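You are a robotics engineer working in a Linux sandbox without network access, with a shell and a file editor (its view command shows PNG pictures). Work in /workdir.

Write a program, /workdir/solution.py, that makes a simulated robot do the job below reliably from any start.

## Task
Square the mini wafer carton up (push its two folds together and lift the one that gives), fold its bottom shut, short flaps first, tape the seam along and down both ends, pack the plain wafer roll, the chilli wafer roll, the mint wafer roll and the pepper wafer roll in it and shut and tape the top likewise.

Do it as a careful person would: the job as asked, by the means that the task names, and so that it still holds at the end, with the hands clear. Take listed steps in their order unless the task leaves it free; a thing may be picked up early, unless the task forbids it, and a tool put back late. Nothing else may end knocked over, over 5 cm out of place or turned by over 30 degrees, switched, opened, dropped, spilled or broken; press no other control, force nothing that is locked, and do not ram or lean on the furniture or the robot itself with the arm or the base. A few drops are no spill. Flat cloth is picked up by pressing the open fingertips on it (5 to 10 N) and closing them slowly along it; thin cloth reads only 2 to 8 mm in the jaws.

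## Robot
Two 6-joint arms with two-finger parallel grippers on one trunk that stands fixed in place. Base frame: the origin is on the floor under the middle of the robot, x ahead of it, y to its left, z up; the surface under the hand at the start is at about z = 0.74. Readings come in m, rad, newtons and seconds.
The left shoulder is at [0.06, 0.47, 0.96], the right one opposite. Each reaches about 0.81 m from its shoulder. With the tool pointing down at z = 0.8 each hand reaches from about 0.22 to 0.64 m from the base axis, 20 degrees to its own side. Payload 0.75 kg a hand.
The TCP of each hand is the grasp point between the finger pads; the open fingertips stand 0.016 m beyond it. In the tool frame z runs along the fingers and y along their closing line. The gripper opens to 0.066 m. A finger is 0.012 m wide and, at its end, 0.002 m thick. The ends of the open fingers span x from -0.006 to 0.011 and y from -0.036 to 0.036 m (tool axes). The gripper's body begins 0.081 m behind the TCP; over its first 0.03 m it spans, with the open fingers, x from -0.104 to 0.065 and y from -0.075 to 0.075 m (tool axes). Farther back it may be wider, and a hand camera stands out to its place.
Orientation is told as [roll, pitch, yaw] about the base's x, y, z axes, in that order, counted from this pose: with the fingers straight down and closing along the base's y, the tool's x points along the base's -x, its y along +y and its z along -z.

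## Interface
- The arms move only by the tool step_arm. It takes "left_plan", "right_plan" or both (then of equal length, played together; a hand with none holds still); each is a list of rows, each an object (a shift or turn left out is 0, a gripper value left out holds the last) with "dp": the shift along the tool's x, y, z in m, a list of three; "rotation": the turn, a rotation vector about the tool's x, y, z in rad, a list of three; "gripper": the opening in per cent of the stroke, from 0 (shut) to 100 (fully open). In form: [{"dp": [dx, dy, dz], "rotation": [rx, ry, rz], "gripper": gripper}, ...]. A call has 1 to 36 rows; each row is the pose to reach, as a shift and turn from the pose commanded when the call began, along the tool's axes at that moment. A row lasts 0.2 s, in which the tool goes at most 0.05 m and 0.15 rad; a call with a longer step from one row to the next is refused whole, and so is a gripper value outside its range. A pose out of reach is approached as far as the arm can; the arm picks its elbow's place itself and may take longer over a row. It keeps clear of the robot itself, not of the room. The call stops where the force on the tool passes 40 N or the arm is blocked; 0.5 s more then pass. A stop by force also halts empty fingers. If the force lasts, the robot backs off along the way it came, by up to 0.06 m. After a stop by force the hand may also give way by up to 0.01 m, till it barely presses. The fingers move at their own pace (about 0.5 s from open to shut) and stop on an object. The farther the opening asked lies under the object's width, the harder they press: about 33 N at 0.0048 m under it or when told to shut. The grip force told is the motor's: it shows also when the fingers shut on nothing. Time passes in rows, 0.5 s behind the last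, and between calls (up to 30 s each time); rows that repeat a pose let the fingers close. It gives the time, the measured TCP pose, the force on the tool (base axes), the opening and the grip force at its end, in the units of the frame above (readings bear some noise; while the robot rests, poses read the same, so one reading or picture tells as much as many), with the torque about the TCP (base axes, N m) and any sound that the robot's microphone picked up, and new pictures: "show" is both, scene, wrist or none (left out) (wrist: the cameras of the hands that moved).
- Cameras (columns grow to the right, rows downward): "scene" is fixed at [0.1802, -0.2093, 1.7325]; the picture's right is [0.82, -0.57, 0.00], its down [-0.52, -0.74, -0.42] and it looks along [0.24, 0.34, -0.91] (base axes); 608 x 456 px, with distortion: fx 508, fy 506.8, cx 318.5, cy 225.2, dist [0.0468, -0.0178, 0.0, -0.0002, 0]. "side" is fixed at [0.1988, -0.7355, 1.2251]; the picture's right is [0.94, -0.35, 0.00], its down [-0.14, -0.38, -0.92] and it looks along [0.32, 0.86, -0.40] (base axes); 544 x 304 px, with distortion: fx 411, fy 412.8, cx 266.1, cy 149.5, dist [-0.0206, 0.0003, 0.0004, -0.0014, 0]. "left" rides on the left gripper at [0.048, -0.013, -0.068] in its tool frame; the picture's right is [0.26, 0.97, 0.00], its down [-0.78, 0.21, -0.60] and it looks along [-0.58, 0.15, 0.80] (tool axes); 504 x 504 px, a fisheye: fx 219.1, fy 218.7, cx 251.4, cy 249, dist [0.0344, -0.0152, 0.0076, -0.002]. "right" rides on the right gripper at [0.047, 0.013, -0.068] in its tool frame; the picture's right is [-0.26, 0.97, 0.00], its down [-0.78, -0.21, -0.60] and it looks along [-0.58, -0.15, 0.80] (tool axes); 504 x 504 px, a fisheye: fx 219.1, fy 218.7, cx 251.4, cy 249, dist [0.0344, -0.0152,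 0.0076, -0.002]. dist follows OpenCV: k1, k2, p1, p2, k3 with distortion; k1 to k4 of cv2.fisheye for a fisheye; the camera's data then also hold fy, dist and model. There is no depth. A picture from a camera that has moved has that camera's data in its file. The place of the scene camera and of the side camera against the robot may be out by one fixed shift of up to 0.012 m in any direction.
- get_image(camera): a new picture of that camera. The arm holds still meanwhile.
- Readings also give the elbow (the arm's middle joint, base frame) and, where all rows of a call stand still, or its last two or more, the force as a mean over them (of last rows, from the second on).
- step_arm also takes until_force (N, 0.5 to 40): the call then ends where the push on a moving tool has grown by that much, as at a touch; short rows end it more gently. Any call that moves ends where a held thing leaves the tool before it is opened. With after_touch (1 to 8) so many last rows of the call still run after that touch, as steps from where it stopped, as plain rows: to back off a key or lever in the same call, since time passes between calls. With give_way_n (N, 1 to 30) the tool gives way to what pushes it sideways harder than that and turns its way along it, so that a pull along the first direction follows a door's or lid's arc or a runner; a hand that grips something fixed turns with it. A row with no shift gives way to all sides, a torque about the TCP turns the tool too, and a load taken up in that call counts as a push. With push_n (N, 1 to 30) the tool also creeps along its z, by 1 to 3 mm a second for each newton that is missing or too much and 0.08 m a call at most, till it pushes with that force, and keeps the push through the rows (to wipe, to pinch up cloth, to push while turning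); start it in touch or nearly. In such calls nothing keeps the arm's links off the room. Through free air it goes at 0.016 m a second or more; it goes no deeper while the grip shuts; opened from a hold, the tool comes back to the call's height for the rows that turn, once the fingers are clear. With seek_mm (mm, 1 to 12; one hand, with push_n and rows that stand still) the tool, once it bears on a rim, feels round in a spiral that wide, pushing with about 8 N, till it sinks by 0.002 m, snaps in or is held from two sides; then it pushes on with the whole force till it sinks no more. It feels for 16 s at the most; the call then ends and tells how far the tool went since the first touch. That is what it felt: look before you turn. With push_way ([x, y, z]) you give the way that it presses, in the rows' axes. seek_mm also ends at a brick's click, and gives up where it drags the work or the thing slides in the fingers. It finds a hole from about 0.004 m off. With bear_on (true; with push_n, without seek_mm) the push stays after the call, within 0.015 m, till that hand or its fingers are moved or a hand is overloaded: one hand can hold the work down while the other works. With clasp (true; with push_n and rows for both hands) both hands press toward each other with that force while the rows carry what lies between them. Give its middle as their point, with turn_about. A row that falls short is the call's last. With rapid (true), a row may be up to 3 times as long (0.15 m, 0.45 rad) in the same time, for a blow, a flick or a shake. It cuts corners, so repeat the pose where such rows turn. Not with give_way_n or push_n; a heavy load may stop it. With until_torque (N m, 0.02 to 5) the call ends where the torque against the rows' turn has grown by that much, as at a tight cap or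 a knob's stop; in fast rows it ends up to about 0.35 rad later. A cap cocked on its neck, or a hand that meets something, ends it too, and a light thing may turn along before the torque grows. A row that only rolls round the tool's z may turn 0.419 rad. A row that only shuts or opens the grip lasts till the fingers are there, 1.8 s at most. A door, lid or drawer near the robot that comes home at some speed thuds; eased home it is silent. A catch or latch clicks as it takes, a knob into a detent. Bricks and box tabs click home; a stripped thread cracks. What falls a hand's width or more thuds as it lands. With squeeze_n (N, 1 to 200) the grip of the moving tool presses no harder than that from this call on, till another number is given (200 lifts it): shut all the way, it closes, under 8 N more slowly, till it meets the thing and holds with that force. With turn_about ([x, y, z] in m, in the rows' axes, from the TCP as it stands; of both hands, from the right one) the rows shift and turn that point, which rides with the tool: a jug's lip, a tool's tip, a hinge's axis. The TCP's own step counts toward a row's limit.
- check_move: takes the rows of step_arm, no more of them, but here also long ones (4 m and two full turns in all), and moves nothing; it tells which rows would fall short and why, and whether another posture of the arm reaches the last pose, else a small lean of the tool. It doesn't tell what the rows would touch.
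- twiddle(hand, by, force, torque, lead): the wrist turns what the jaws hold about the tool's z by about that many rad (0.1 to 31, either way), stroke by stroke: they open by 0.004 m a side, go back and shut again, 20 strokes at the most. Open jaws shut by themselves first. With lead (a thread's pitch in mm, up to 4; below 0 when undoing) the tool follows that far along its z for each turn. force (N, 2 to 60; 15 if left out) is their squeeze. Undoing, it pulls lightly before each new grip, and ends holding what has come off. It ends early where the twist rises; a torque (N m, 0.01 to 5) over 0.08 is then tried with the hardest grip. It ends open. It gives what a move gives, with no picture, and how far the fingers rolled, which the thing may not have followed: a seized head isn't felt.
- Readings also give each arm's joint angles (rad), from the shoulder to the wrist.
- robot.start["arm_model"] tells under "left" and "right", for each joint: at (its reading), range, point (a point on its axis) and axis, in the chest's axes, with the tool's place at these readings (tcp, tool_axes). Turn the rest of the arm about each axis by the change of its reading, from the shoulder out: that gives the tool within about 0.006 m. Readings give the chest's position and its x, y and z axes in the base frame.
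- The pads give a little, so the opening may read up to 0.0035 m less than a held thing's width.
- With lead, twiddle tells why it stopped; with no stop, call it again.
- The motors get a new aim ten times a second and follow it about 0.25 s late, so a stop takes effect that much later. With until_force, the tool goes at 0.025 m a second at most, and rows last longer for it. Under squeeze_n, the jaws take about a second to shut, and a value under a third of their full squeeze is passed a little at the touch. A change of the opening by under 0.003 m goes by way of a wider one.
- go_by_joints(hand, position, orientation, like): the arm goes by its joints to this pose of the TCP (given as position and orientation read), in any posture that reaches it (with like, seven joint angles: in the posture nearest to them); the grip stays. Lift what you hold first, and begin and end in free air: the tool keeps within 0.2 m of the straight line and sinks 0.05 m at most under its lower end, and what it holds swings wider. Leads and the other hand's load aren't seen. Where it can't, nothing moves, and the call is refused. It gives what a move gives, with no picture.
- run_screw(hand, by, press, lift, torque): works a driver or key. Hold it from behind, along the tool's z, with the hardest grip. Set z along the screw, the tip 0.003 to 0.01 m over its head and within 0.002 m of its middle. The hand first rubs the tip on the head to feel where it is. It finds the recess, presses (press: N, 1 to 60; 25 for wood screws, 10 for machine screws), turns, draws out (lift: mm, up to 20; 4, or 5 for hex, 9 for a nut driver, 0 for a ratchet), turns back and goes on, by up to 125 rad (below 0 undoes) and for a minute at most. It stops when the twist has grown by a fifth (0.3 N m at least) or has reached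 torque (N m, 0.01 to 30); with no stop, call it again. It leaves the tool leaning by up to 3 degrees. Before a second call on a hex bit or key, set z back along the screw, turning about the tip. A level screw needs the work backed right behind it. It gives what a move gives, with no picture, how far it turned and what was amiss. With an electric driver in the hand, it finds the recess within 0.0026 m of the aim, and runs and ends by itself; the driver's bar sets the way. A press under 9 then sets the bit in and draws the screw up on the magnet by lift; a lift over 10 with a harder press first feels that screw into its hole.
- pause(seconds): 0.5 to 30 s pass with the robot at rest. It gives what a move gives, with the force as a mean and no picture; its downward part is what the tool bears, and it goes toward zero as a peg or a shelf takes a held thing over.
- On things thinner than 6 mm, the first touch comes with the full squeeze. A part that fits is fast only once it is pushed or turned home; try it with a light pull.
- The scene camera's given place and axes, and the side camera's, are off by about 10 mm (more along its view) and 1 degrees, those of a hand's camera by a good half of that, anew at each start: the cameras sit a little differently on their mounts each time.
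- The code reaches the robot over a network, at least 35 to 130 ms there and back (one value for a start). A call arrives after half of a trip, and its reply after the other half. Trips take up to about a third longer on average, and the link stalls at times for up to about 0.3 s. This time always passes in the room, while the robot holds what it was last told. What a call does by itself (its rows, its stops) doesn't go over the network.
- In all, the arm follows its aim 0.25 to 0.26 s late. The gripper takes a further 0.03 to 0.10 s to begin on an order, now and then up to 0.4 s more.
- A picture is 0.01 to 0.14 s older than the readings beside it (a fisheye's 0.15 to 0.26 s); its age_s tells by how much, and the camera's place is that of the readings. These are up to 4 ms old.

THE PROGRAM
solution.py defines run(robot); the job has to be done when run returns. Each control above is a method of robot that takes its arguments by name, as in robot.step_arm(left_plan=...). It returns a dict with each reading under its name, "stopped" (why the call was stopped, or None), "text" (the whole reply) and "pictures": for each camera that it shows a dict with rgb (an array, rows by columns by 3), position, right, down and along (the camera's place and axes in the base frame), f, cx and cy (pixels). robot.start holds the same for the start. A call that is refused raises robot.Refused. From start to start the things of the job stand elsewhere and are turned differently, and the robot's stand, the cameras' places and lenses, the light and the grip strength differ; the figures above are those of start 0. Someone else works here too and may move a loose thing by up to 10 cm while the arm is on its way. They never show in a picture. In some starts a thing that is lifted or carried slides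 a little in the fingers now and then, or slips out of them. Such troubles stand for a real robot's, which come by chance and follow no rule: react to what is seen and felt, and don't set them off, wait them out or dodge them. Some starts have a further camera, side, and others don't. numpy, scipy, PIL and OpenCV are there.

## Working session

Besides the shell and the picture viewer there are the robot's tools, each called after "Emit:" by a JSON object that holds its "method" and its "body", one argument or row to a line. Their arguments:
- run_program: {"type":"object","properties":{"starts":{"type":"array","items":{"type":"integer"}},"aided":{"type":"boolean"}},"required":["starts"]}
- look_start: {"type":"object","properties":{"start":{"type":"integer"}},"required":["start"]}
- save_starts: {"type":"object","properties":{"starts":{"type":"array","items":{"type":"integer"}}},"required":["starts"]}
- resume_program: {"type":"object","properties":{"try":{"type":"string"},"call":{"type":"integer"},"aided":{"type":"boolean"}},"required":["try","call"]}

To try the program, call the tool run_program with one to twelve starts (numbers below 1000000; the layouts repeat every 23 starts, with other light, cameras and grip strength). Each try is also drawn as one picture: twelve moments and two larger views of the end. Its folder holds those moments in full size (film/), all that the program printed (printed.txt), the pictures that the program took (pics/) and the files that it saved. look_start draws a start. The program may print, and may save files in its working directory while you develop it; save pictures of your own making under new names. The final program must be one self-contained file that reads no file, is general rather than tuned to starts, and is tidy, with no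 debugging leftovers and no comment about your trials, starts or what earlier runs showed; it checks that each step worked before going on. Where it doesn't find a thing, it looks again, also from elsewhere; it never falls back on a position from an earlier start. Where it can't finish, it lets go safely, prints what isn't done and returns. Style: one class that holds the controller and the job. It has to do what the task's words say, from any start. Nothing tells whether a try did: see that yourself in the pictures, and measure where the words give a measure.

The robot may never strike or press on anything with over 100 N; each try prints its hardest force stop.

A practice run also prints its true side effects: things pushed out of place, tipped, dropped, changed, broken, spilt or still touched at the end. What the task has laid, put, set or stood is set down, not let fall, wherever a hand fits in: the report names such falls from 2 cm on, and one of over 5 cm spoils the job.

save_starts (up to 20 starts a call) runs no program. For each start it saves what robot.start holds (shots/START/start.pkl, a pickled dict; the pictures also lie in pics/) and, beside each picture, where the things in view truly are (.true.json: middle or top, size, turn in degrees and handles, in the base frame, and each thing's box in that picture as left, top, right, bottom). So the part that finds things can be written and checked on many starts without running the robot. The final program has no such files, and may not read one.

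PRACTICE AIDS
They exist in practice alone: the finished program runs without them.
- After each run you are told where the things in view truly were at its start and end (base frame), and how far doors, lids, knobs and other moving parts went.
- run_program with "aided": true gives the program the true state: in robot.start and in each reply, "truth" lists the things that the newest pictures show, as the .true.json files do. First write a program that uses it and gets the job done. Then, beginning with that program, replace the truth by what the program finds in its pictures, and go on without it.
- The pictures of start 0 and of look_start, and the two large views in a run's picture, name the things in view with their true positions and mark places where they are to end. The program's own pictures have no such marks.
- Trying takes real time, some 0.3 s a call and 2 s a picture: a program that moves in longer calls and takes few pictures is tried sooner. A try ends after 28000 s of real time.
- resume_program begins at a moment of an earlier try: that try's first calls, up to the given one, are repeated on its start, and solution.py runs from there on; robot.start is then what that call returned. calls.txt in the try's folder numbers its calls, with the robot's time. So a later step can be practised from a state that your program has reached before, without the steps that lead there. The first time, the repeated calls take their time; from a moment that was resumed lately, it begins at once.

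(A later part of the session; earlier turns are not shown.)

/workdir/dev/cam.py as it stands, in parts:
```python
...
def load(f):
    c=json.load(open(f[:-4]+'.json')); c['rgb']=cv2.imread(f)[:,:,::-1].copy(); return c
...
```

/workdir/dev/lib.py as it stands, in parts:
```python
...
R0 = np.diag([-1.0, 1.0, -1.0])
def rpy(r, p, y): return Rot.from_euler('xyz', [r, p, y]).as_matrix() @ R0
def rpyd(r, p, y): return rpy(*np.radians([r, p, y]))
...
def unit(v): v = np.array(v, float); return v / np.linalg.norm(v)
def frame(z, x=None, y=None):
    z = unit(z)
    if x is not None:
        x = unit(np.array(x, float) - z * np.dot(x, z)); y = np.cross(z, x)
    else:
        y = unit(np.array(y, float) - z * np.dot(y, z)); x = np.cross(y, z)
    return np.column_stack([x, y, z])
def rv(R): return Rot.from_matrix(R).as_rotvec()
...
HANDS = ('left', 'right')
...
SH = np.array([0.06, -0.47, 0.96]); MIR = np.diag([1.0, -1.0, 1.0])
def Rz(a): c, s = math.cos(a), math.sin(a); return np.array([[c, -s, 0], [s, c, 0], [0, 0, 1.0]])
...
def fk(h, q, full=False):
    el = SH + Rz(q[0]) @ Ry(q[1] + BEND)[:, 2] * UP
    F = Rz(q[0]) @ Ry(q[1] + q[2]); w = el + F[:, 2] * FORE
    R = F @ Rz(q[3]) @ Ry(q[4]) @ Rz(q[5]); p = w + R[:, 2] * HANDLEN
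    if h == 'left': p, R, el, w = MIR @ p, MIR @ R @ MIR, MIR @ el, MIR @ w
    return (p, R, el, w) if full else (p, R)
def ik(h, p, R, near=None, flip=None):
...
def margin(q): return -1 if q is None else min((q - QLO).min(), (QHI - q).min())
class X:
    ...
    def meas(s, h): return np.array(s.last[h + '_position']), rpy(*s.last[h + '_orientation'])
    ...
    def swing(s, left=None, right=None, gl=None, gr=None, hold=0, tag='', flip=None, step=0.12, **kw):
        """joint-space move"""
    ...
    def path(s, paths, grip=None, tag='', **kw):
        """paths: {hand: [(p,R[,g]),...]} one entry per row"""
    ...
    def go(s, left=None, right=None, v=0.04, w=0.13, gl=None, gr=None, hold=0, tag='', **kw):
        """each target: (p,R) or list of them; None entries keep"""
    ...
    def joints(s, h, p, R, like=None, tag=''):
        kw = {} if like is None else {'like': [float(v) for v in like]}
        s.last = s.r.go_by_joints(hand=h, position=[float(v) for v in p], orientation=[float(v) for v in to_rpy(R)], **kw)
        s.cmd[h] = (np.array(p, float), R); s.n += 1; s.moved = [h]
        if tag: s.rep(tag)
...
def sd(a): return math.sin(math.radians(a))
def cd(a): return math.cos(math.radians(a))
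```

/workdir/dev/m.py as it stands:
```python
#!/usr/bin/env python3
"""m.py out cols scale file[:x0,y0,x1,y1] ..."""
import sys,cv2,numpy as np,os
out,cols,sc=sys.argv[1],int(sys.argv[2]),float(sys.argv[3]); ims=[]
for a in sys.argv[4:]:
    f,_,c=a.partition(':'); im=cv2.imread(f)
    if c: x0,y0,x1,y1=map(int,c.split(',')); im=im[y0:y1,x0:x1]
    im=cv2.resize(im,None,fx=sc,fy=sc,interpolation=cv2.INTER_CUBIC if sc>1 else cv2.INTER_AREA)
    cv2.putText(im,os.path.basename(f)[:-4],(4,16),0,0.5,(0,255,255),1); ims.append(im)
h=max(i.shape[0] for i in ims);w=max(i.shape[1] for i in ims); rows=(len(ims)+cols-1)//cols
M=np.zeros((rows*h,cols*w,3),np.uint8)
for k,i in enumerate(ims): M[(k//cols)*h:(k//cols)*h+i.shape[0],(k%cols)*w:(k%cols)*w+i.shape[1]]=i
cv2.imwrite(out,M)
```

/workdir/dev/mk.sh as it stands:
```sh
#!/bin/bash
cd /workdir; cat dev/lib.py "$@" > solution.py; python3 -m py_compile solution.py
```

Emit:
{"method": "resume_program", "body": {
  "try": "runs/008_start15",
  "call": 19,
  "aided": true
}}

```text
start 15: the program ran to its end; ended at 48 s after 13 calls; force stops 2, the hardest at 40 N; side effects: mixed case left is still touched; picture: runs/009_start15/film.png
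truly, at the start (base frame, m): mini wafer carton middle [0.365, 0.032, 0.742], turned -90.0 degrees; plain wafer roll middle [0.25, 0.27, 0.765], turned -88.0 degrees; mini wafer carton inside top [0.33, 0.032, 0.816], turned -90.0 degrees; chilli wafer roll middle [0.336, 0.262, 0.765], turned -93.0 degrees; mint wafer roll middle [0.422, 0.27, 0.765], turned -89.0 degrees; pepper wafer roll middle [0.508, 0.262, 0.765], turned -92.0 degrees; mini wafer carton front bottom flap middle [0.287, 0.032, 0.742], turned to 0.0 degrees (shut 90.0, open 0.0); mini wafer carton back bottom flap middle [0.287, -0.112, 0.751], turned to 0.0 degrees (shut 90.0, open 0.0); mini wafer carton left bottom flap middle [0.291, 0.08, 0.748], turned to 0.0 degrees (shut 90.0, open 0.0); mini wafer carton back wall middle [0.365, -0.112, 0.751], turned to 178.0 degrees (shut 90.0, open 0.0); mini wafer carton left wall middle [0.365, 0.08, 0.748], turned to 2.0 degrees (shut 90.0, open 0.0); mini wafer carton front top flap middle [0.443, 0.032, 0.742], turned to 0.0 degrees (shut 90.0, open 0.0); mini wafer carton back top flap middle [0.443, -0.112, 0.751], turned to 0.0 degrees (shut 90.0, open 0.0); mini wafer carton left top flap middle [0.439, 0.08, 0.748], turned to 0.0 degrees (shut 90.0, open 0.0)
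truly, at the end (base frame, m): mini wafer carton middle [0.377, 0.039, 0.742], turned -91.0 degrees; plain wafer roll middle [0.25, 0.27, 0.765], turned -88.0 degrees; mini wafer carton inside top [0.342, 0.04, 0.816], turned -91.0 degrees; chilli wafer roll middle [0.336, 0.262, 0.765], turned -93.0 degrees; mint wafer roll middle [0.422, 0.27, 0.765], turned -89.0 degrees; pepper wafer roll middle [0.508, 0.262, 0.765], turned -92.0 degrees; mini wafer carton left wall middle [0.378, 0.092, 0.771], turned to 20.4 degrees (shut 90.0, open 0.0); mini wafer carton left bottom flap middle [0.304, 0.094, 0.771], turned to 0.0 degrees (shut 90.0, open 0.0); mini wafer carton left top flap middle [0.452, 0.091, 0.771], turned to 0.0 degrees (shut 90.0, open 0.0); mini wafer carton front bottom flap middle [0.299, 0.041, 0.742], turned to 0.2 degrees (shut 90.0, open 0.0); mini wafer carton right wall middle [0.373, -0.149, 0.767], turned to 20.4 degrees (shut 90.0, open 0.0); mini wafer carton front top flap middle [0.455, 0.038, 0.742], turned to 0.4 degrees (shut 90.0, open 0.0); mini wafer carton right bottom flap middle [0.3, -0.148, 0.767], turned to 0.1 degrees (shut 90.0, open 0.0); mini wafer carton back wall middle [0.374, -0.096, 0.796], turned to 159.6 degrees (shut 90.0, open 0.0); mini wafer carton back bottom flap middle [0.297, -0.095, 0.796], turned to 0.0 degrees (shut 90.0, open 0.0); mini wafer carton back top flap middle [0.452, -0.098, 0.796], turned to 0.0 degrees (shut 90.0, open 0.0)
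truly, parts that move: mini wafer carton front bottom flap turns from 90 (shut) to 0 (open) degrees: 0 at the start, 0 to 0.2 on the way, 0.2 at the end; mini wafer carton back bottom flap turns from 90 (shut) to 0 (open) degrees: 0 at the start, 0 to 0 on the way, 0 at the end; mini wafer carton left bottom flap turns from 90 (shut) to 0 (open) degrees: 0 at the start, 0 to 0 on the way, 0 at the end; mini wafer carton back wall turns from 90 (shut) to 0 (open) degrees: 178 at the start, 109.7 to 178 on the way, 159.6 at the end; mini wafer carton left wall turns from 90 (shut) to 0 (open) degrees: 2 at the start, 2 to 70.3 on the way, 20.4 at the end; mini wafer carton front top flap turns from 90 (shut) to 0 (open) degrees: 0 at the start, 0 to 0.4 on the way, 0.4 at the end; mini wafer carton back top flap turns from 90 (shut) to 0 (open) degrees: 0 at the start, 0 to 0 on the way, 0 at the end; mini wafer carton left top flap turns from 90 (shut) to 0 (open) degrees: 0 at the start, 0 to 0 on the way, 0 at the end
{'left': (array([0.3699, 0.1577, 0.7537]), array([[-1.    ,  0.    ,  0.    ],
       [ 0.    ,  0.9272, -0.3746],
       [ 0.    , -0.3746, -0.9272]])), 'right': (array([ 0.3668, -0.213 ,  0.7964]), array([[-1.    ,  0.    ,  0.    ],
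       [ 0.    ,  0.9063,  0.4226],
       [ 0.    ,  0.4226, -0.9063]]))}
#1 [26.2] arc25 |l 0.374,0.170,0.758 e=4,12,4 eR=0.9,0.1,1.5 F=-1.6,6.0,5.8 g=0.1/16 |r 0.369,-0.224,0.803 e=-1,-15,-13 eR=-1.5,1.4,-0.8 F=-0.8,-12.7,-0.6 g=0.0/16
#2  walls r/b/l ?/160.6/19.4 bottom f/b/l/r 0.2/0/0/0.1 top f/b/l/r 0.1/0/0/? | C [0.376, 0.041, 0.743] yaw -91.0 tilt 0
#3 [28.7] arc45 |l 0.375,0.172,0.757 e=5,14,4 eR=1.0,0.1,1.5 F=-2.9,8.8,8.6 g=0.1/15 |r 0.376,-0.195,0.851 e=6,-16,-4 eR=-1.0,0.2,-1.2 F=-2.5,-17.1,9.0 g=0.0/15
#4  walls r/b/l ?/138.5/41.5 bottom f/b/l/r 0.2/0/0/0.1 top f/b/l/r 0.1/0/0/? | C [0.378, 0.041, 0.743] yaw -90.0 tilt 1
#5 [30.9] arc60 |l 0.375,0.172,0.757 e=5,15,4 eR=1.1,0.1,1.5 F=-3.2,7.4,8.5 g=0.1/15 |r 0.378,-0.157,0.882 e=8,-8,5 eR=0.3,-0.8,-1.3 F=-1.9,-11.1,11.8 g=0.0/16
#6  walls r/b/l 61.4/118.7/61.4 bottom f/b/l/r 0.2/0/0/0.1 top f/b/l/r 0.1/0/0/? | C [0.379, 0.041, 0.743] yaw -90.0 tilt 1
#7 [33.0] arc75 |l 0.378,0.176,0.758 e=8,19,4 eR=1.0,0.5,3.0 F=-3.4,16.9,6.9 g=0.1/16 |r 0.381,-0.134,0.893 e=11,-20,3 eR=-1.2,-0.7,-1.2 F=-6.5,-24.4,8.8 g=0.0/15
#8  walls r/b/l 70.3/109.7/70.3 bottom f/b/l/r 0.2/0/0/0.1 top f/b/l/r 0.4/0/0/? | C [0.383, 0.042, 0.743] yaw -90.0 tilt 1
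#9 [36.5] back |r 0.370,-0.233,0.883 e=0,1,-7 eR=-0.4,0.5,0.1 F=3.3,2.1,-1.1 g=0.0/16
#11  walls r/b/l 20.4/159.6/20.4 bottom f/b/l/r 0.2/0/0/0.1 top f/b/l/r 0.4/0/0/? | C [0.377, 0.04, 0.742] yaw -91.0 tilt 0
#12  walls r/b/l ?/159.6/20.4 bottom f/b/l/r 0.2/0/0/0.1 top f/b/l/r 0.4/0/0/? | C [0.377, 0.039, 0.742] yaw -91.0 tilt 0
```

```bash
cd /workdir; R=runs/009_start15; F=($(ls $R/pics/*_side.png)); echo ${F[@]}; dev/m.py tmp/a.png 3 2.2 ${F[-5]}:100,60,380,260 ${F[-4]}:100,60,380,260 ${F[-3]}:100,60,380,260
```

```text
runs/009_start15/pics/026_side.png runs/009_start15/pics/028_side.png runs/009_start15/pics/031_side.png runs/009_start15/pics/033_side.png runs/009_start15/pics/037_side.png runs/009_start15/pics/040_side.png
```

View /workdir/tmp/a.png

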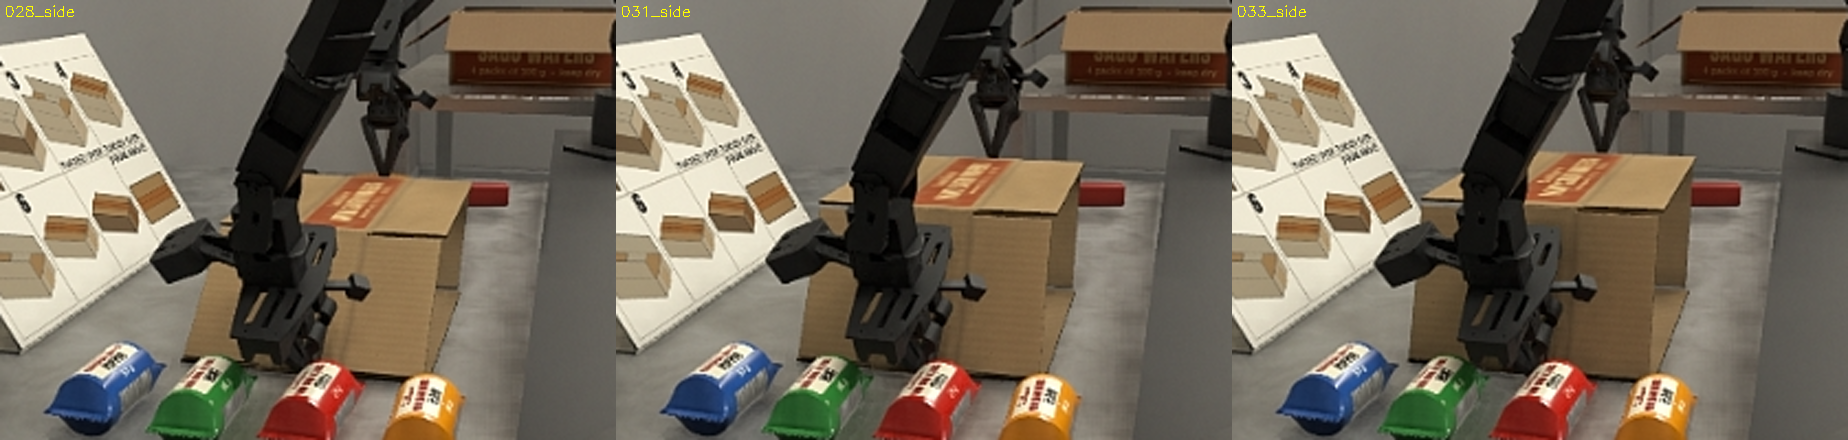

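```bash
cd /workdir; cat > dev/e1.py <<'E'
def run(robot):
    x = X(robot); rng=np.random.default_rng(int(abs(robot.start['left_position'][0])*1e4)); log=[]
    def sample(h):
        sg=1 if h=='left' else -1
        while True:
            p=np.array([rng.uniform(0.28,0.52),sg*rng.uniform(0.1,0.33),rng.uniform(0.9,1.05)])
            t=rng.uniform(0,70); az=rng.uniform(30,100)*-sg
            R=frame([sd(t)*cd(az),sd(t)*sd(az),-cd(t)],x=[-cd(az),-sd(az),-1e-3])@Rz(rng.uniform(-1.2,1.2))
            q=ik(h,p,R)
            if margin(q)>0.2 and q[4]>0.4: return p,R
    def rec(kind):
        log.append({'kind':kind,**{h:{'cmd':x.cmd[h],'q':x.q(h),'F':x.last[h+'_wrist_force'],'M':x.last[h+'_moment'],'p':x.meas(h)} for h in HANDS}})
    for k in range(10):
        x.swing(left=sample('left'),right=sample('right'),hold=1); rec('swing')
        if k%3==0: x.last=robot.pause(seconds=2); rec('pause')
        for j in range(4):
            T={}
            for h in HANDS:
                while True:
                    d=unit(rng.normal(size=3))*rng.choice([0.005,0.015,0.04]); t=(x.cmd[h][0]+d,x.cmd[h][1]); q=ik(h,*t)
                    if margin(q)>0.1 and q[4]>0.3 and t[0][2]>0.88 and abs(t[0][1])>0.08: break
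                T[h]=t
            x.go(**T,v=0.01,hold=1); rec('small')
    pickle.dump(log,open('track.pkl','wb'))
E
dev/mk.sh dev/e1.py
```

```text
(no output)
```

Emit:
{"method": "run_program", "body": {
  "starts": [15,8]
}}

```text
start 15: the program ran to its end; ended at 98 s after 54 calls; force stops 0; side effects: none; picture: runs/010_start15/film.png
truly, at the start (base frame, m): mini wafer carton middle [0.365, 0.032, 0.742], turned -90.0 degrees; plain wafer roll middle [0.25, 0.27, 0.765], turned -88.0 degrees; mini wafer carton inside top [0.33, 0.032, 0.816], turned -90.0 degrees; chilli wafer roll middle [0.336, 0.262, 0.765], turned -93.0 degrees; mint wafer roll middle [0.422, 0.27, 0.765], turned -89.0 degrees; pepper wafer roll middle [0.508, 0.262, 0.765], turned -92.0 degrees; mini wafer carton front bottom flap middle [0.287, 0.032, 0.742], turned to 0.0 degrees (shut 90.0, open 0.0); mini wafer carton back bottom flap middle [0.287, -0.112, 0.751], turned to 0.0 degrees (shut 90.0, open 0.0); mini wafer carton left bottom flap middle [0.291, 0.08, 0.748], turned to 0.0 degrees (shut 90.0, open 0.0); mini wafer carton back wall middle [0.365, -0.112, 0.751], turned to 178.0 degrees (shut 90.0, open 0.0); mini wafer carton left wall middle [0.365, 0.08, 0.748], turned to 2.0 degrees (shut 90.0, open 0.0); mini wafer carton front top flap middle [0.443, 0.032, 0.742], turned to 0.0 degrees (shut 90.0, open 0.0); mini wafer carton back top flap middle [0.443, -0.112, 0.751], turned to 0.0 degrees (shut 90.0, open 0.0); mini wafer carton left top flap middle [0.439, 0.08, 0.748], turned to 0.0 degrees (shut 90.0, open 0.0)
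truly, at the end (base frame, m): mini wafer carton middle [0.365, 0.032, 0.742], turned -90.0 degrees; plain wafer roll middle [0.25, 0.27, 0.765], turned -88.0 degrees; mini wafer carton inside top [0.33, 0.032, 0.816], turned -90.0 degrees; chilli wafer roll middle [0.336, 0.262, 0.765], turned -93.0 degrees; mint wafer roll middle [0.422, 0.27, 0.765], turned -89.0 degrees; pepper wafer roll middle [0.508, 0.262, 0.765], turned -92.0 degrees; mini wafer carton back top flap middle [0.443, -0.112, 0.751], turned to 0.0 degrees (shut 90.0, open 0.0); mini wafer carton back wall middle [0.365, -0.112, 0.751], turned to 178.0 degrees (shut 90.0, open 0.0); mini wafer carton left wall middle [0.365, 0.08, 0.748], turned to 2.0 degrees (shut 90.0, open 0.0); mini wafer carton left top flap middle [0.439, 0.08, 0.748], turned to 0.0 degrees (shut 90.0, open 0.0); mini wafer carton front top flap middle [0.443, 0.032, 0.742], turned to 0.0 degrees (shut 90.0, open 0.0); mini wafer carton back bottom flap middle [0.287, -0.112, 0.751], turned to 0.0 degrees (shut 90.0, open 0.0); mini wafer carton left bottom flap middle [0.291, 0.08, 0.748], turned to 0.0 degrees (shut 90.0, open 0.0); red tape gun middle [0.384, -0.376, 0.769], turned 10.0 degrees; carton leaflet middle [0.744, -0.04, 0.873], turned -90.0 degrees; mini wafer carton front bottom flap middle [0.287, 0.032, 0.742], turned to 0.0 degrees (shut 90.0, open 0.0)
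truly, parts that move: mini wafer carton front bottom flap turns from 90 (shut) to 0 (open) degrees: 0 at the start, 0 to 0 on the way, 0 at the end; mini wafer carton back bottom flap turns from 90 (shut) to 0 (open) degrees: 0 at the start, 0 to 0 on the way, 0 at the end; mini wafer carton left bottom flap turns from 90 (shut) to 0 (open) degrees: 0 at the start, 0 to 0 on the way, 0 at the end; mini wafer carton back wall turns from 90 (shut) to 0 (open) degrees: 178 at the start, 178 to 178 on the way, 178 at the end; mini wafer carton left wall turns from 90 (shut) to 0 (open) degrees: 2 at the start, 2 to 2 on the way, 2 at the end; mini wafer carton front top flap turns from 90 (shut) to 0 (open) degrees: 0 at the start, 0 to 0 on the way, 0 at the end; mini wafer carton back top flap turns from 90 (shut) to 0 (open) degrees: 0 at the start, 0 to 0 on the way, 0 at the end; mini wafer carton left top flap turns from 90 (shut) to 0 (open) degrees: 0 at the start, 0 to 0 on the way, 0 at the end

start 8: the program ran to its end; ended at 107 s after 54 calls; force stops 0; side effects: none; picture: runs/010_start8/film.png
truly, at the start (base frame, m): mini wafer carton middle [0.365, 0.032, 0.742], turned -90.0 degrees; plain wafer roll middle [0.25, 0.27, 0.765], turned -88.0 degrees; mini wafer carton inside top [0.33, 0.032, 0.816], turned -90.0 degrees; chilli wafer roll middle [0.336, 0.262, 0.765], turned -93.0 degrees; mint wafer roll middle [0.422, 0.27, 0.765], turned -89.0 degrees; pepper wafer roll middle [0.508, 0.262, 0.765], turned -92.0 degrees; mini wafer carton front bottom flap middle [0.287, 0.032, 0.742], turned to 0.0 degrees (shut 90.0, open 0.0); mini wafer carton left bottom flap middle [0.291, 0.08, 0.748], turned to 0.0 degrees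 (shut 90.0, open 0.0); mini wafer carton back bottom flap middle [0.287, -0.112, 0.751], turned to 0.0 degrees (shut 90.0, open 0.0); mini wafer carton left wall middle [0.365, 0.08, 0.748], turned to 2.0 degrees (shut 90.0, open 0.0); mini wafer carton back wall middle [0.365, -0.112, 0.751], turned to 178.0 degrees (shut 90.0, open 0.0); mini wafer carton front top flap middle [0.443, 0.032, 0.742], turned to 0.0 degrees (shut 90.0, open 0.0); mini wafer carton left top flap middle [0.439, 0.08, 0.748], turned to 0.0 degrees (shut 90.0, open 0.0); mini wafer carton back top flap middle [0.443, -0.112, 0.751], turned to 0.0 degrees (shut 90.0, open 0.0); red tape gun middle [0.384, -0.376, 0.769], turned 10.0 degrees
truly, at the end (base frame, m): mini wafer carton middle [0.365, 0.032, 0.742], turned -90.0 degrees; plain wafer roll middle [0.25, 0.27, 0.765], turned -88.0 degrees; mini wafer carton inside top [0.33, 0.032, 0.816], turned -90.0 degrees; chilli wafer roll middle [0.336, 0.262, 0.765], turned -93.0 degrees; mint wafer roll middle [0.422, 0.27, 0.765], turned -89.0 degrees; pepper wafer roll middle [0.508, 0.262, 0.765], turned -92.0 degrees; mini wafer carton left bottom flap middle [0.291, 0.08, 0.748], turned to 0.0 degrees (shut 90.0, open 0.0); mini wafer carton left wall middle [0.365, 0.08, 0.748], turned to 2.0 degrees (shut 90.0, open 0.0); mini wafer carton left top flap middle [0.439, 0.08, 0.748], turned to 0.0 degrees (shut 90.0, open 0.0); mini wafer carton front bottom flap middle [0.287, 0.032, 0.742], turned to 0.0 degrees (shut 90.0, open 0.0); red tape gun middle [0.384, -0.376, 0.769], turned 10.0 degrees; mini wafer carton front top flap middle [0.443, 0.032, 0.742], turned to 0.0 degrees (shut 90.0, open 0.0); mini wafer carton right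 top flap middle [0.439, -0.16, 0.744], turned to -0.0 degrees (shut 90.0, open 0.0); mini wafer carton right wall middle [0.365, -0.16, 0.744], turned to 2.0 degrees (shut 90.0, open 0.0); mini wafer carton back top flap middle [0.443, -0.112, 0.751], turned to 0.0 degrees (shut 90.0, open 0.0); mini wafer carton back wall middle [0.365, -0.112, 0.751], turned to 178.0 degrees (shut 90.0, open 0.0)
truly, parts that move: mini wafer carton front bottom flap turns from 90 (shut) to 0 (open) degrees: 0 at the start, 0 to 0 on the way, 0 at the end; mini wafer carton left bottom flap turns from 90 (shut) to 0 (open) degrees: 0 at the start, 0 to 0 on the way, 0 at the end; mini wafer carton back bottom flap turns from 90 (shut) to 0 (open) degrees: 0 at the start, 0 to 0 on the way, 0 at the end; mini wafer carton left wall turns from 90 (shut) to 0 (open) degrees: 2 at the start, 2 to 2 on the way, 2 at the end; mini wafer carton back wall turns from 90 (shut) to 0 (open) degrees: 178 at the start, 178 to 178 on the way, 178 at the end; mini wafer carton front top flap turns from 90 (shut) to 0 (open) degrees: 0 at the start, 0 to 0 on the way, 0 at the end; mini wafer carton left top flap turns from 90 (shut) to 0 (open) degrees: 0 at the start, 0 to 0 on the way, 0 at the end; mini wafer carton back top flap turns from 90 (shut) to 0 (open) degrees: 0 at the start, 0 to 0 on the way, 0 at the end
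```

```bash
cd /workdir; cat > dev/an1.py <<'E'
import sys; sys.path.insert(0,'dev')
from lib import *
def jac(h,q):
    p,R=fk(h,q); J=np.zeros((6,6))
    for j in range(6):
        d=np.zeros(6); d[j]=1e-5; p2,R2=fk(h,q+d); J[:3,j]=(p2-p)/1e-5; J[3:,j]=rv(R2@R.T)/1e-5
    return J
for s in (15,8):
  L=pickle.load(open(f'runs/010_start{s}/track.pkl','rb'))
  for h in HANDS:
    QC=np.array([ik(h,*l[h]['cmd'],l[h]['q']) for l in L]); Q=np.array([l[h]['q'] for l in L]); E=(QC-Q)*1000; D=np.diff(QC,axis=0,prepend=QC[:1])*1000
    TAU=np.array([-jac(h,l[h]['q']).T@np.r_[l[h]['F'],l[h]['M']] for l in L])
    print(s,h)
    for j in range(6):
        up=D[:,j]>25; dn=D[:,j]<-25; k=np.polyfit(E[:,j]/1000,TAU[:,j],1)
        print(f'  j{j} up {E[up,j].mean():.1f}±{E[up,j].std():.1f} dn {E[dn,j].mean():.1f}±{E[dn,j].std():.1f}  kp {k[0]:.1f} off {k[1]:.2f} res {np.std(TAU[:,j]-np.polyval(k,E[:,j]/1000)):.2f}')
    if s==15 and h=='right':
        for i in range(22): print(L[i]['kind'][:2],np.round(D[i]).astype(int),np.round(E[i]).astype(int),np.round((L[i][h]['p'][0]-L[i][h]['cmd'][0])*1000))
E
python3 dev/an1.py
```

```text
15 left
  j0 up 3.3±1.8 dn -2.9±1.4  kp 7.8 off -0.04 res 0.30
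  j1 up 5.8±4.7 dn -28.4±6.7  kp 4.0 off -0.06 res 0.48
  j2 up 8.9±3.0 dn -7.5±3.5  kp 119.6 off -0.20 res 0.58
  j3 up 11.1±2.8 dn 4.1±2.3  kp -12.4 off 0.06 res 0.20
  j4 up 3.4±3.2 dn -5.1±2.8  kp -24.0 off -0.12 res 0.72
  j5 up 4.6±2.4 dn -2.0±2.6  kp -0.6 off 0.00 res 0.02
15 right
  j0 up 8.7±3.4 dn 1.0±2.1  kp 11.1 off -0.00 res 0.26
  j1 up 12.7±4.0 dn -23.0±8.1  kp -5.0 off -0.14 res 0.47
  j2 up 7.1±5.1 dn -11.4±4.5  kp 104.4 off 0.15 res 0.73
  j3 up -15.3±2.2 dn -18.3±5.1  kp -7.2 off -0.08 res 0.12
  j4 up 3.3±4.8 dn -4.8±4.2  kp -50.3 off -0.07 res 0.75
  j5 up 14.2±5.0 dn 6.8±4.0  kp -0.8 off 0.00 res 0.02
sw [0 0 0 0 0 0] [ 1  8  9 -6 -8 -4] [-2.  0.  8.]
pa [0 0 0 0 0 0] [ 1  8  8 -7 -8 -4] [-1.  0.  7.]
sm [ -56  -90  233   11 -125  -90] [  1 -35   8  -7  -7  -1] [  0.   1. -16.]
sm [ -7 -16  28   1 -10 -10] [  1 -39  15  -7 -10   0] [  1.   2. -15.]
sm [ -7 -16  27   1  -9  -9] [  1 -34   7  -7  -5   1] [ -0.   1. -16.]
sm [  2 -61 109   2 -47 -10] [  3 -35   9  -7  -7  -1] [  1.   1. -14.]
sw [ 191 -481  544 -166  -41  182] [ 11 -14   0 -12   3  13] [ 2.  0. -5.]
sm [  4  10 -23  -1  13   5] [ 11  -4 -12 -13   6  14] [ 0. -2. -5.]
sm [  55   55 -166   -9  106   65] [  8  18 -14 -11   9   9] [-1. -3.  3.]
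sm [ 29  15  11  -3 -29  27] [  8  21  -2 -12   2   8] [-1. -2.  8.]
sm [-11  -8  11   2  -2 -12] [  2  12  -1 -10   4   3] [-1. -0.  5.]
sw [-488  212  285  419 -569 -432] [ -3   7  10 -15 -10   9] [1. 4. 7.]
sm [ -9  12 -12   1   4  -9] [ -1   7  -2 -15  -4  10] [-2.  2.  4.]
sm [  15  129 -132   -4   -4   17] [  3  10 -12 -21  -5  18] [-3. -0.  2.]
sm [ 24  34 -47 -10   1  32] [  3   9  -9 -20  -2  16] [-3.  0.  2.]
sm [ 25 -10 -21 -17  17  44] [  7  -1  -9 -22   2  18] [-2. -1. -3.]
sw [ 390 -431  511 -431 -251  498] [  5 -21   9 -22  -5  20] [ 0.  1. -6.]
pa [0 0 0 0 0 0] [  5 -19   7 -22  -5  20] [-0.  1. -6.]
sm [ -1 -50  17  -1  33   1] [  5 -21   8 -21   2  17] [ 1.  2. -4.]
sm [ 28 -30 -10 -19  39  42] [  5 -17  -2 -19   3  18] [-0. -0. -7.]
sm [13 -2 11 -8 -9 18] [  6 -16   7 -18  -6  17] [ 1.  1. -4.]
sm [-49   7  -2  30  -4 -69] [ -1  -9   2 -11  -3   8] [-2.  1. -2.]
8 left
  j0 up 3.4±1.8 dn -1.1±1.3  kp 36.5 off 0.07 res 0.42
  j1 up 4.6±3.9 dn -25.8±7.3  kp 4.7 off -0.13 res 0.51
  j2 up 11.6±3.0 dn -5.4±4.7  kp 107.8 off -0.40 res 0.75
  j3 up 8.4±4.5 dn -1.9±4.5  kp -5.2 off -0.02 res 0.16
  j4 up 0.8±3.9 dn -5.0±3.4  kp -8.7 off 0.01 res 0.73
  j5 up 4.5±3.3 dn -2.3±4.7  kp 0.0 off -0.00 res 0.02
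8 right
  j0 up 7.4±2.9 dn 3.3±3.5  kp 13.3 off -0.05 res 0.31
  j1 up 12.2±3.2 dn -17.6±6.5  kp 12.8 off -0.06 res 0.38
  j2 up 3.0±2.5 dn -10.6±3.1  kp 109.5 off 0.38 res 0.42
  j3 up -13.8±11.3 dn -19.3±9.1  kp -1.2 off -0.01 res 0.17
  j4 up -0.3±5.2 dn -5.5±5.2  kp -11.4 off 0.12 res 0.50
  j5 up 15.3±10.9 dn 8.4±12.4  kp -0.1 off 0.00 res 0.02
```

```bash
cd /workdir; cat > dev/an2.py <<'E'
import sys; sys.path.insert(0,'dev')
from lib import *
from scipy.optimize import least_squares
data=[]
for s in (15,8):
  L=pickle.load(open(f'runs/010_start{s}/track.pkl','rb')); S=pickle.load(open(f'shots/{s}/start.pkl','rb'))
  for h in HANDS:
    p0=np.array(S[h+'_position']); Ra=rpy(*S[h+'_orientation']); D=R0@Ra.T
    print(s,h,S[h+'_orientation'],p0)
    Q=np.array([l[h]['q'] for l in L])
    QC=np.array([ik(h,p0+D@(l[h]['cmd'][0]-p0),D@l[h]['cmd'][1],l[h]['q']) for l in L]); E=(QC-Q)*1000; DD=np.diff(QC,axis=0,prepend=QC[:1])*1000
    G=[]
    for q in Q:
        p,R,el,w=fk('right',q,True); u=np.array([math.cos(q[0]),math.sin(q[0]),0]); G.append([(el-SH)@u,(w-el)@u,(p-w)@u])
    G=np.array(G); sm=np.array([l['kind']=='small' for l in L])
    o=''
    for j in range(6):
        up=(DD[:,j]>25)&sm; dn=(DD[:,j]<-25)&sm
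        o+=f'  j{j} {E[up,j].mean():.1f}±{E[up,j].std():.1f}/{E[dn,j].mean():.1f}±{E[dn,j].std():.1f}'
    print(o)
    data.append((E,DD,G,sm))
E,DD,G,sm=[np.concatenate(v) for v in zip(*data)]
for j in (1,2):
  for sg in (1,-1):
    m=(DD[:,j]*sg>35)&sm; A=np.c_[np.ones(m.sum()),G[m]]; k=np.linalg.lstsq(A,E[m,j],rcond=None)[0]; print(j,sg,m.sum(),k,np.std(A@k-E[m,j]),G[m].mean(0),G[m].std(0))
E
python3 dev/an2.py; grep -h "commanded" runs/006_start15/printed.txt | head -2; grep -rh "commanded" runs/006_start15/calls.txt | head
```

```text
15 left [0.003, 0.007, 0.0] [0.3398 0.3802 0.9732]
  j0 3.5±2.4/-3.6±1.3  j1 1.4±5.7/-35.0±7.9  j2 13.6±4.3/-2.1±3.5  j3 15.8±2.5/7.8±0.3  j4 -2.0±3.5/-11.0±2.4  j5 -1.1±3.4/-7.9±5.0
15 right [-0.014, 0.005, 0.002] [ 0.29   -0.0154  1.0492]
  j0 6.0±2.2/-1.5±0.6  j1 9.4±4.8/-29.7±12.0  j2 25.3±5.9/4.6±5.4  j3 6.2±4.5/3.2±4.2  j4 -21.7±4.0/-27.3±4.0  j5 1.6±8.3/-6.0±6.0
8 left [0.006, 0.011, -0.002] [0.3635 0.368  1.0183]
  j0 4.1±1.0/-0.9±1.3  j1 -0.4±6.5/-29.2±9.1  j2 16.3±3.7/0.7±6.1  j3 21.4±7.2/11.5±7.0  j4 -8.9±5.2/-13.6±4.9  j5 -2.1±6.6/-14.1±9.5
8 right [-0.012, 0.007, 0.004] [ 0.2895 -0.0048  0.9972]
  j0 6.9±3.0/1.0±2.9  j1 10.4±6.9/-18.2±7.9  j2 19.8±4.2/6.1±5.3  j3 7.4±21.5/7.6±15.2  j4 -7.5±13.7/-27.2±4.5  j5 -4.3±21.0/-2.2±21.1
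1 1 36 [  46.5979  -50.7629 -132.4424    1.1756] 4.611211696873114 [0.111  0.2771 0.0515] [0.073  0.0247 0.0425]
1 -1 32 [  24.3301 -103.6472 -161.4047   33.0532] 4.0636532473684674 [0.1007 0.2716 0.049 ] [0.0722 0.028  0.0421]
2 1 38 [-24.8993  31.6467 133.6828  61.1686] 4.8783377625656374 [0.1086 0.2743 0.0525] [0.0785 0.0269 0.0382]
2 -1 32 [-23.3694  22.4916  80.618   17.3035] 5.858640376250693 [0.1129 0.2795 0.052 ] [0.0761 0.0216 0.0407]
#3 [7.5] l STOP=stopped in row 8 (left hand): the force on the tool changed by as much as was asked; the commanded pose now li |l 0.369,0.178,0.758 e=4,-0,13 eR=0.1,-0.6,0.0 F=-1.0,1.1,4.1 g=66.2/0
#4 [10.2] r STOP=stopped in row 8 (right hand): the force on the tool changed by as much as was asked; the commanded pose now l |r 0.368,-0.254,0.758 e=3,5,12 eR=1.3,-0.9,0.3 F=-0.6,-0.7,-0.1 g=65.9/0
```

```bash
cd /workdir; python3 - <<'E'
s=open('dev/e1.py').read()
s=s.replace("    for k in range(10):\n","""    x.joints('left',[0.36,0.3,1.0],rpyd(0,0,0)); x.joints('right',[0.36,-0.2,1.0],rpyd(0,0,0))
    for k in range(16):
""").replace("        if k%3==0: x.last=robot.pause(seconds=2); rec('pause')\n","").replace("rng.choice([0.005,0.015,0.04])","0.04").replace("range(4)","range(3)").replace("rng.uniform(0.28,0.52),sg*rng.uniform(0.1,0.33),rng.uniform(0.9,1.05)","rng.uniform(0.26,0.52),sg*rng.uniform(-0.08,0.36)+(0.12 if k%2 else -0.12)*0,rng.uniform(0.86,1.05)")
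s=s.replace("        x.swing(left=sample('left'),right=sample('right'),hold=1); rec('swing')","""        while True:
            a,b=sample('left'),sample('right')
            if a[0][1]-b[0][1]>0.3: break
        x.swing(left=a,right=b,hold=1); rec('swing')""").replace("t[0][2]>0.88 and abs(t[0][1])>0.08","t[0][2]>0.85 and np.linalg.norm(t[0]-(a if h=='left' else b)[0])<0.05")
s=s.replace("    pickle.dump","""    x.swing(left=([0.36,0.3,1.0],rpyd(0,0,0)),right=([0.45,-0.15,0.8],rpyd(0,0,0)))
    x.go(right=([0.45,-0.15,0.74],None),v=0.005,until_force=6); print(x.last['stopped'])
    x.go(right=([0.45,-0.15,0.85],None))
    pickle.dump""")
open('dev/e1.py','w').write(s)
E
dev/mk.sh dev/e1.py
```

```text
(no output)
```

Emit:
{"method": "run_program", "body": {
  "starts": [9,12]
}}

```text
start 9: the program ran to its end; ended at 148 s after 71 calls; force stops 0; side effects: none; picture: runs/011_start9/film.png
truly, at the start (base frame, m): mini wafer carton middle [0.365, 0.032, 0.742], turned -90.0 degrees; plain wafer roll middle [0.25, 0.27, 0.765], turned -88.0 degrees; mini wafer carton inside top [0.33, 0.032, 0.816], turned -90.0 degrees; chilli wafer roll middle [0.336, 0.262, 0.765], turned -93.0 degrees; mint wafer roll middle [0.422, 0.27, 0.765], turned -89.0 degrees; pepper wafer roll middle [0.508, 0.262, 0.765], turned -92.0 degrees; mini wafer carton front bottom flap middle [0.287, 0.032, 0.742], turned to 0.0 degrees (shut 90.0, open 0.0); mini wafer carton left bottom flap middle [0.291, 0.08, 0.748], turned to 0.0 degrees (shut 90.0, open 0.0); mini wafer carton left wall middle [0.365, 0.08, 0.748], turned to 2.0 degrees (shut 90.0, open 0.0); mini wafer carton back bottom flap middle [0.287, -0.112, 0.751], turned to 0.0 degrees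 (shut 90.0, open 0.0); mini wafer carton back wall middle [0.365, -0.112, 0.751], turned to 178.0 degrees (shut 90.0, open 0.0); mini wafer carton front top flap middle [0.443, 0.032, 0.742], turned to 0.0 degrees (shut 90.0, open 0.0); mini wafer carton left top flap middle [0.439, 0.08, 0.748], turned to 0.0 degrees (shut 90.0, open 0.0); mini wafer carton right bottom flap middle [0.291, -0.16, 0.744], turned to -0.0 degrees (shut 90.0, open 0.0); mini wafer carton right wall middle [0.365, -0.16, 0.744], turned to 2.0 degrees (shut 90.0, open 0.0); mini wafer carton back top flap middle [0.443, -0.112, 0.751], turned to 0.0 degrees (shut 90.0, open 0.0)
truly, at the end (base frame, m): mini wafer carton middle [0.367, 0.033, 0.742], turned -92.0 degrees; plain wafer roll middle [0.25, 0.27, 0.765], turned -88.0 degrees; mini wafer carton inside top [0.332, 0.034, 0.816], turned -92.0 degrees; chilli wafer roll middle [0.336, 0.262, 0.765], turned -93.0 degrees; mint wafer roll middle [0.422, 0.27, 0.765], turned -89.0 degrees; pepper wafer roll middle [0.508, 0.262, 0.765], turned -92.0 degrees; mini wafer carton right top flap middle [0.434, -0.162, 0.744], turned to -0.0 degrees (shut 90.0, open 0.0); mini wafer carton back top flap middle [0.44, -0.115, 0.75], turned to 0.5 degrees (shut 90.0, open 0.0); mini wafer carton right wall middle [0.36, -0.16, 0.744], turned to 2.0 degrees (shut 90.0, open 0.0); mini wafer carton back wall middle [0.362, -0.112, 0.751], turned to 178.0 degrees (shut 90.0, open 0.0); mini wafer carton right bottom flap middle [0.287, -0.157, 0.744], turned to 0.0 degrees (shut 90.0, open 0.0); mini wafer carton back bottom flap middle [0.284, -0.11, 0.751], turned to 0.0 degrees (shut 90.0, open 0.0); mini wafer carton front top flap middle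 [0.444, 0.03, 0.742], turned to 0.0 degrees (shut 90.0, open 0.0); red tape gun middle [0.384, -0.376, 0.769], turned 10.0 degrees; mini wafer carton left top flap middle [0.442, 0.078, 0.748], turned to 0.0 degrees (shut 90.0, open 0.0); mini wafer carton left wall middle [0.369, 0.08, 0.748], turned to 2.0 degrees (shut 90.0, open 0.0)
truly, parts that move: mini wafer carton front bottom flap turns from 90 (shut) to 0 (open) degrees: 0 at the start, 0 to 0 on the way, -0 at the end; mini wafer carton left bottom flap turns from 90 (shut) to 0 (open) degrees: 0 at the start, 0 to 0 on the way, 0 at the end; mini wafer carton left wall turns from 90 (shut) to 0 (open) degrees: 2 at the start, 2 to 2 on the way, 2 at the end; mini wafer carton back bottom flap turns from 90 (shut) to 0 (open) degrees: 0 at the start, 0 to 0 on the way, 0 at the end; mini wafer carton back wall turns from 90 (shut) to 0 (open) degrees: 178 at the start, 178 to 178 on the way, 178 at the end; mini wafer carton front top flap turns from 90 (shut) to 0 (open) degrees: 0 at the start, 0 to 0 on the way, 0 at the end; mini wafer carton left top flap turns from 90 (shut) to 0 (open) degrees: 0 at the start, 0 to 0 on the way, 0 at the end; mini wafer carton right bottom flap turns from 90 (shut) to 0 (open) degrees: -0 at the start, -0 to -0 on the way, 0 at the end
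#70 [147.3]  STOP=stopped in row 10 (right hand): the force on the tool changed by as much as was asked; the commanded pose now  |r 0.448,-0.154,0.765 e=-2,-4,25 eR=-0.3,0.6,-0.1 F=-0.7,-1.1,1.9 g=66.1/0
stopped in row 10 (right hand): the force on the tool changed by as much as was asked; the commanded pose now lies on the row's line, as far along as the tool got

start 12: the program ran to its end; ended at 154 s after 71 calls; force stops 0; side effects: none; picture: runs/011_start12/film.png
truly, at the start (base frame, m): mini wafer carton middle [0.365, 0.032, 0.742], turned -90.0 degrees; plain wafer roll middle [0.25, 0.27, 0.765], turned -88.0 degrees; mini wafer carton inside top [0.33, 0.032, 0.816], turned -90.0 degrees; chilli wafer roll middle [0.336, 0.262, 0.765], turned -93.0 degrees; mint wafer roll middle [0.422, 0.27, 0.765], turned -89.0 degrees; pepper wafer roll middle [0.508, 0.262, 0.765], turned -92.0 degrees; mini wafer carton front bottom flap middle [0.287, 0.032, 0.742], turned to 0.0 degrees (shut 90.0, open 0.0); mini wafer carton left bottom flap middle [0.291, 0.08, 0.748], turned to 0.0 degrees (shut 90.0, open 0.0); mini wafer carton back bottom flap middle [0.287, -0.112, 0.751], turned to 0.0 degrees (shut 90.0, open 0.0); mini wafer carton left wall middle [0.365, 0.08, 0.748], turned to 2.0 degrees (shut 90.0, open 0.0); mini wafer carton back wall middle [0.365, -0.112, 0.751], turned to 178.0 degrees (shut 90.0, open 0.0); mini wafer carton right bottom flap middle [0.291, -0.16, 0.744], turned to -0.0 degrees (shut 90.0, open 0.0); mini wafer carton front top flap middle [0.443, 0.032, 0.742], turned to 0.0 degrees (shut 90.0, open 0.0); mini wafer carton left top flap middle [0.439, 0.08, 0.748], turned to 0.0 degrees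 (shut 90.0, open 0.0); mini wafer carton right wall middle [0.365, -0.16, 0.744], turned to 2.0 degrees (shut 90.0, open 0.0); mini wafer carton back top flap middle [0.443, -0.112, 0.751], turned to 0.0 degrees (shut 90.0, open 0.0)
truly, at the end (base frame, m): mini wafer carton middle [0.366, 0.032, 0.742], turned -91.0 degrees; plain wafer roll middle [0.25, 0.27, 0.765], turned -88.0 degrees; mini wafer carton inside top [0.331, 0.033, 0.816], turned -91.0 degrees; chilli wafer roll middle [0.336, 0.262, 0.765], turned -93.0 degrees; mint wafer roll middle [0.422, 0.27, 0.765], turned -89.0 degrees; pepper wafer roll middle [0.508, 0.262, 0.765], turned -92.0 degrees; mini wafer carton right top flap middle [0.435, -0.162, 0.744], turned to -0.0 degrees (shut 90.0, open 0.0); mini wafer carton back top flap middle [0.44, -0.114, 0.75], turned to 0.5 degrees (shut 90.0, open 0.0); mini wafer carton right wall middle [0.361, -0.16, 0.744], turned to 2.0 degrees (shut 90.0, open 0.0); mini wafer carton back wall middle [0.363, -0.112, 0.751], turned to 178.0 degrees (shut 90.0, open 0.0); mini wafer carton right bottom flap middle [0.288, -0.158, 0.744], turned to 0.0 degrees (shut 90.0, open 0.0); mini wafer carton back bottom flap middle [0.285, -0.111, 0.751], turned to 0.0 degrees (shut 90.0, open 0.0); mini wafer carton front top flap middle [0.444, 0.031, 0.742], turned to 0.0 degrees (shut 90.0, open 0.0); red tape gun middle [0.384, -0.376, 0.769], turned 10.0 degrees; mini wafer carton left top flap middle [0.441, 0.078, 0.748], turned to 0.0 degrees (shut 90.0, open 0.0); mini wafer carton left wall middle [0.367, 0.08, 0.748], turned to 2.0 degrees (shut 90.0, open 0.0)
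truly, parts that move: mini wafer carton front bottom flap turns from 90 (shut) to 0 (open) degrees: 0 at the start, 0 to 0 on the way, -0 at the end; mini wafer carton left bottom flap turns from 90 (shut) to 0 (open) degrees: 0 at the start, 0 to 0 on the way, 0 at the end; mini wafer carton back bottom flap turns from 90 (shut) to 0 (open) degrees: 0 at the start, 0 to 0 on the way, 0 at the end; mini wafer carton left wall turns from 90 (shut) to 0 (open) degrees: 2 at the start, 2 to 2 on the way, 2 at the end; mini wafer carton back wall turns from 90 (shut) to 0 (open) degrees: 178 at the start, 178 to 178 on the way, 178 at the end; mini wafer carton right bottom flap turns from 90 (shut) to 0 (open) degrees: -0 at the start, -0 to -0 on the way, 0 at the end; mini wafer carton front top flap turns from 90 (shut) to 0 (open) degrees: 0 at the start, 0 to 0 on the way, 0 at the end; mini wafer carton left top flap turns from 90 (shut) to 0 (open) degrees: 0 at the start, 0 to 0 on the way, 0 at the end
#70 [152.9]  STOP=stopped in row 10 (right hand): the force on the tool changed by as much as was asked; the commanded pose now  |r 0.451,-0.150,0.767 e=1,-0,27 eR=-0.2,0.1,0.2 F=-0.6,-0.4,2.8 g=65.8/0
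stopped in row 10 (right hand): the force on the tool changed by as much as was asked; the commanded pose now lies on the row's line, as far along as the tool got
```

```bash
cd /workdir; cat > dev/an2.py <<'E'
import sys; sys.path.insert(0,'dev')
from lib import *
data=[]
for s in (9,12):
  L=pickle.load(open(f'runs/011_start{s}/track.pkl','rb'))
  for h in HANDS:
    Q=np.array([l[h]['q'] for l in L])
    QC=np.array([ik(h,*l[h]['cmd'],l[h]['q']) for l in L]); E=(QC-Q)*1000; DD=np.diff(QC,axis=0,prepend=QC[:1])*1000
    G=[]
    for q in Q:
        p,R,el,w=fk('right',q,True); u=np.array([math.cos(q[0]),math.sin(q[0]),0]); G.append([(el-SH)@u,(w-el)@u,(p-w)@u])
    G=np.array(G); sm=np.array([l['kind']=='small' for l in L])
    o=f'{s} {h[0]}'
    for j in range(6):
        up=(DD[:,j]>25)&sm; dn=(DD[:,j]<-25)&sm
        o+=f'  j{j} {E[up,j].mean():.1f}±{E[up,j].std():.1f}/{E[dn,j].mean():.1f}±{E[dn,j].std():.1f}'
    print(o)
    data.append((E,DD,G,sm))
E,DD,G,sm=[np.concatenate(v) for v in zip(*data)]
for j in (1,2,4):
  for sg in (1,-1):
   for name,mm in (('small',sm),('swing',~sm)):
    m=(DD[:,j]*sg>45)&mm; A=np.c_[np.ones(m.sum()),G[m][:,:1]+0.6*G[m][:,1:2]+0.2*G[m][:,2:]] if j==1 else np.c_[np.ones(m.sum()),G[m][:,1:2]+0.4*G[m][:,2:]]; k=np.linalg.lstsq(A,E[m,j],rcond=None)[0]; print(j,sg,name,m.sum(),k,np.std(A@k-E[m,j]).round(1),E[m,j].mean().round(1),E[m,j].std().round(1),A[:,1].mean().round(3))
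E
python3 dev/an2.py
```

```text
9 l  j0 5.1±3.3/-2.4±2.4  j1 -2.8±4.2/-33.3±7.8  j2 3.0±2.9/-11.9±7.4  j3 8.4±4.7/1.8±3.3  j4 4.0±4.9/-4.0±6.6  j5 4.8±4.3/-2.9±5.3
9 r  j0 3.2±2.2/-3.3±2.9  j1 -1.4±3.2/-35.3±6.4  j2 2.7±2.6/-15.2±3.7  j3 5.6±8.8/-0.8±3.3  j4 3.3±2.6/-4.0±3.3  j5 4.9±2.9/-3.1±6.8
12 l  j0 3.4±1.7/-2.1±1.6  j1 -2.9±2.9/-36.0±6.2  j2 3.5±1.5/-12.9±2.7  j3 6.6±3.4/3.7±2.3  j4 3.7±3.2/-3.5±2.3  j5 2.8±4.2/-2.2±3.5
12 r  j0 2.4±1.6/-3.4±1.2  j1 -2.9±2.8/-37.5±6.1  j2 3.9±1.3/-14.1±2.3  j3 7.9±2.8/2.6±2.7  j4 3.3±1.8/-3.1±2.5  j5 2.5±2.1/-3.8±3.4
1 1 small 69 [  1.1696 -13.0824] 3.2 -2.4 3.3 0.27
1 1 swing 27 [  1.1046 -17.0967] 2.6 -4.2 2.8 0.311
1 -1 small 62 [-14.7758 -83.7855] 1.9 -36.0 6.7 0.253
1 -1 swing 25 [-15.8331 -77.7567] 3.3 -32.5 6.4 0.214
2 1 small 73 [  7.8497 -16.9144] 2.1 3.3 2.2 0.268
2 1 swing 25 [  8.3179 -16.6967] 2.3 4.0 2.4 0.257
2 -1 small 71 [ -5.8778 -28.5696] 4.6 -13.9 4.7 0.28
2 -1 swing 29 [  1.0474 -48.4709] 3.8 -12.9 4.0 0.288
4 1 small 60 [  6.367 -10.908] 3.5 3.3 3.5 0.284
4 1 swing 29 [ 13.343  -34.5816] 3.3 3.5 3.5 0.285
4 -1 small 56 [  1.1561 -19.6341] 3.0 -4.2 3.1 0.274
4 -1 swing 27 [-1.5089 -5.097 ] 3.3 -2.8 3.3 0.262
```

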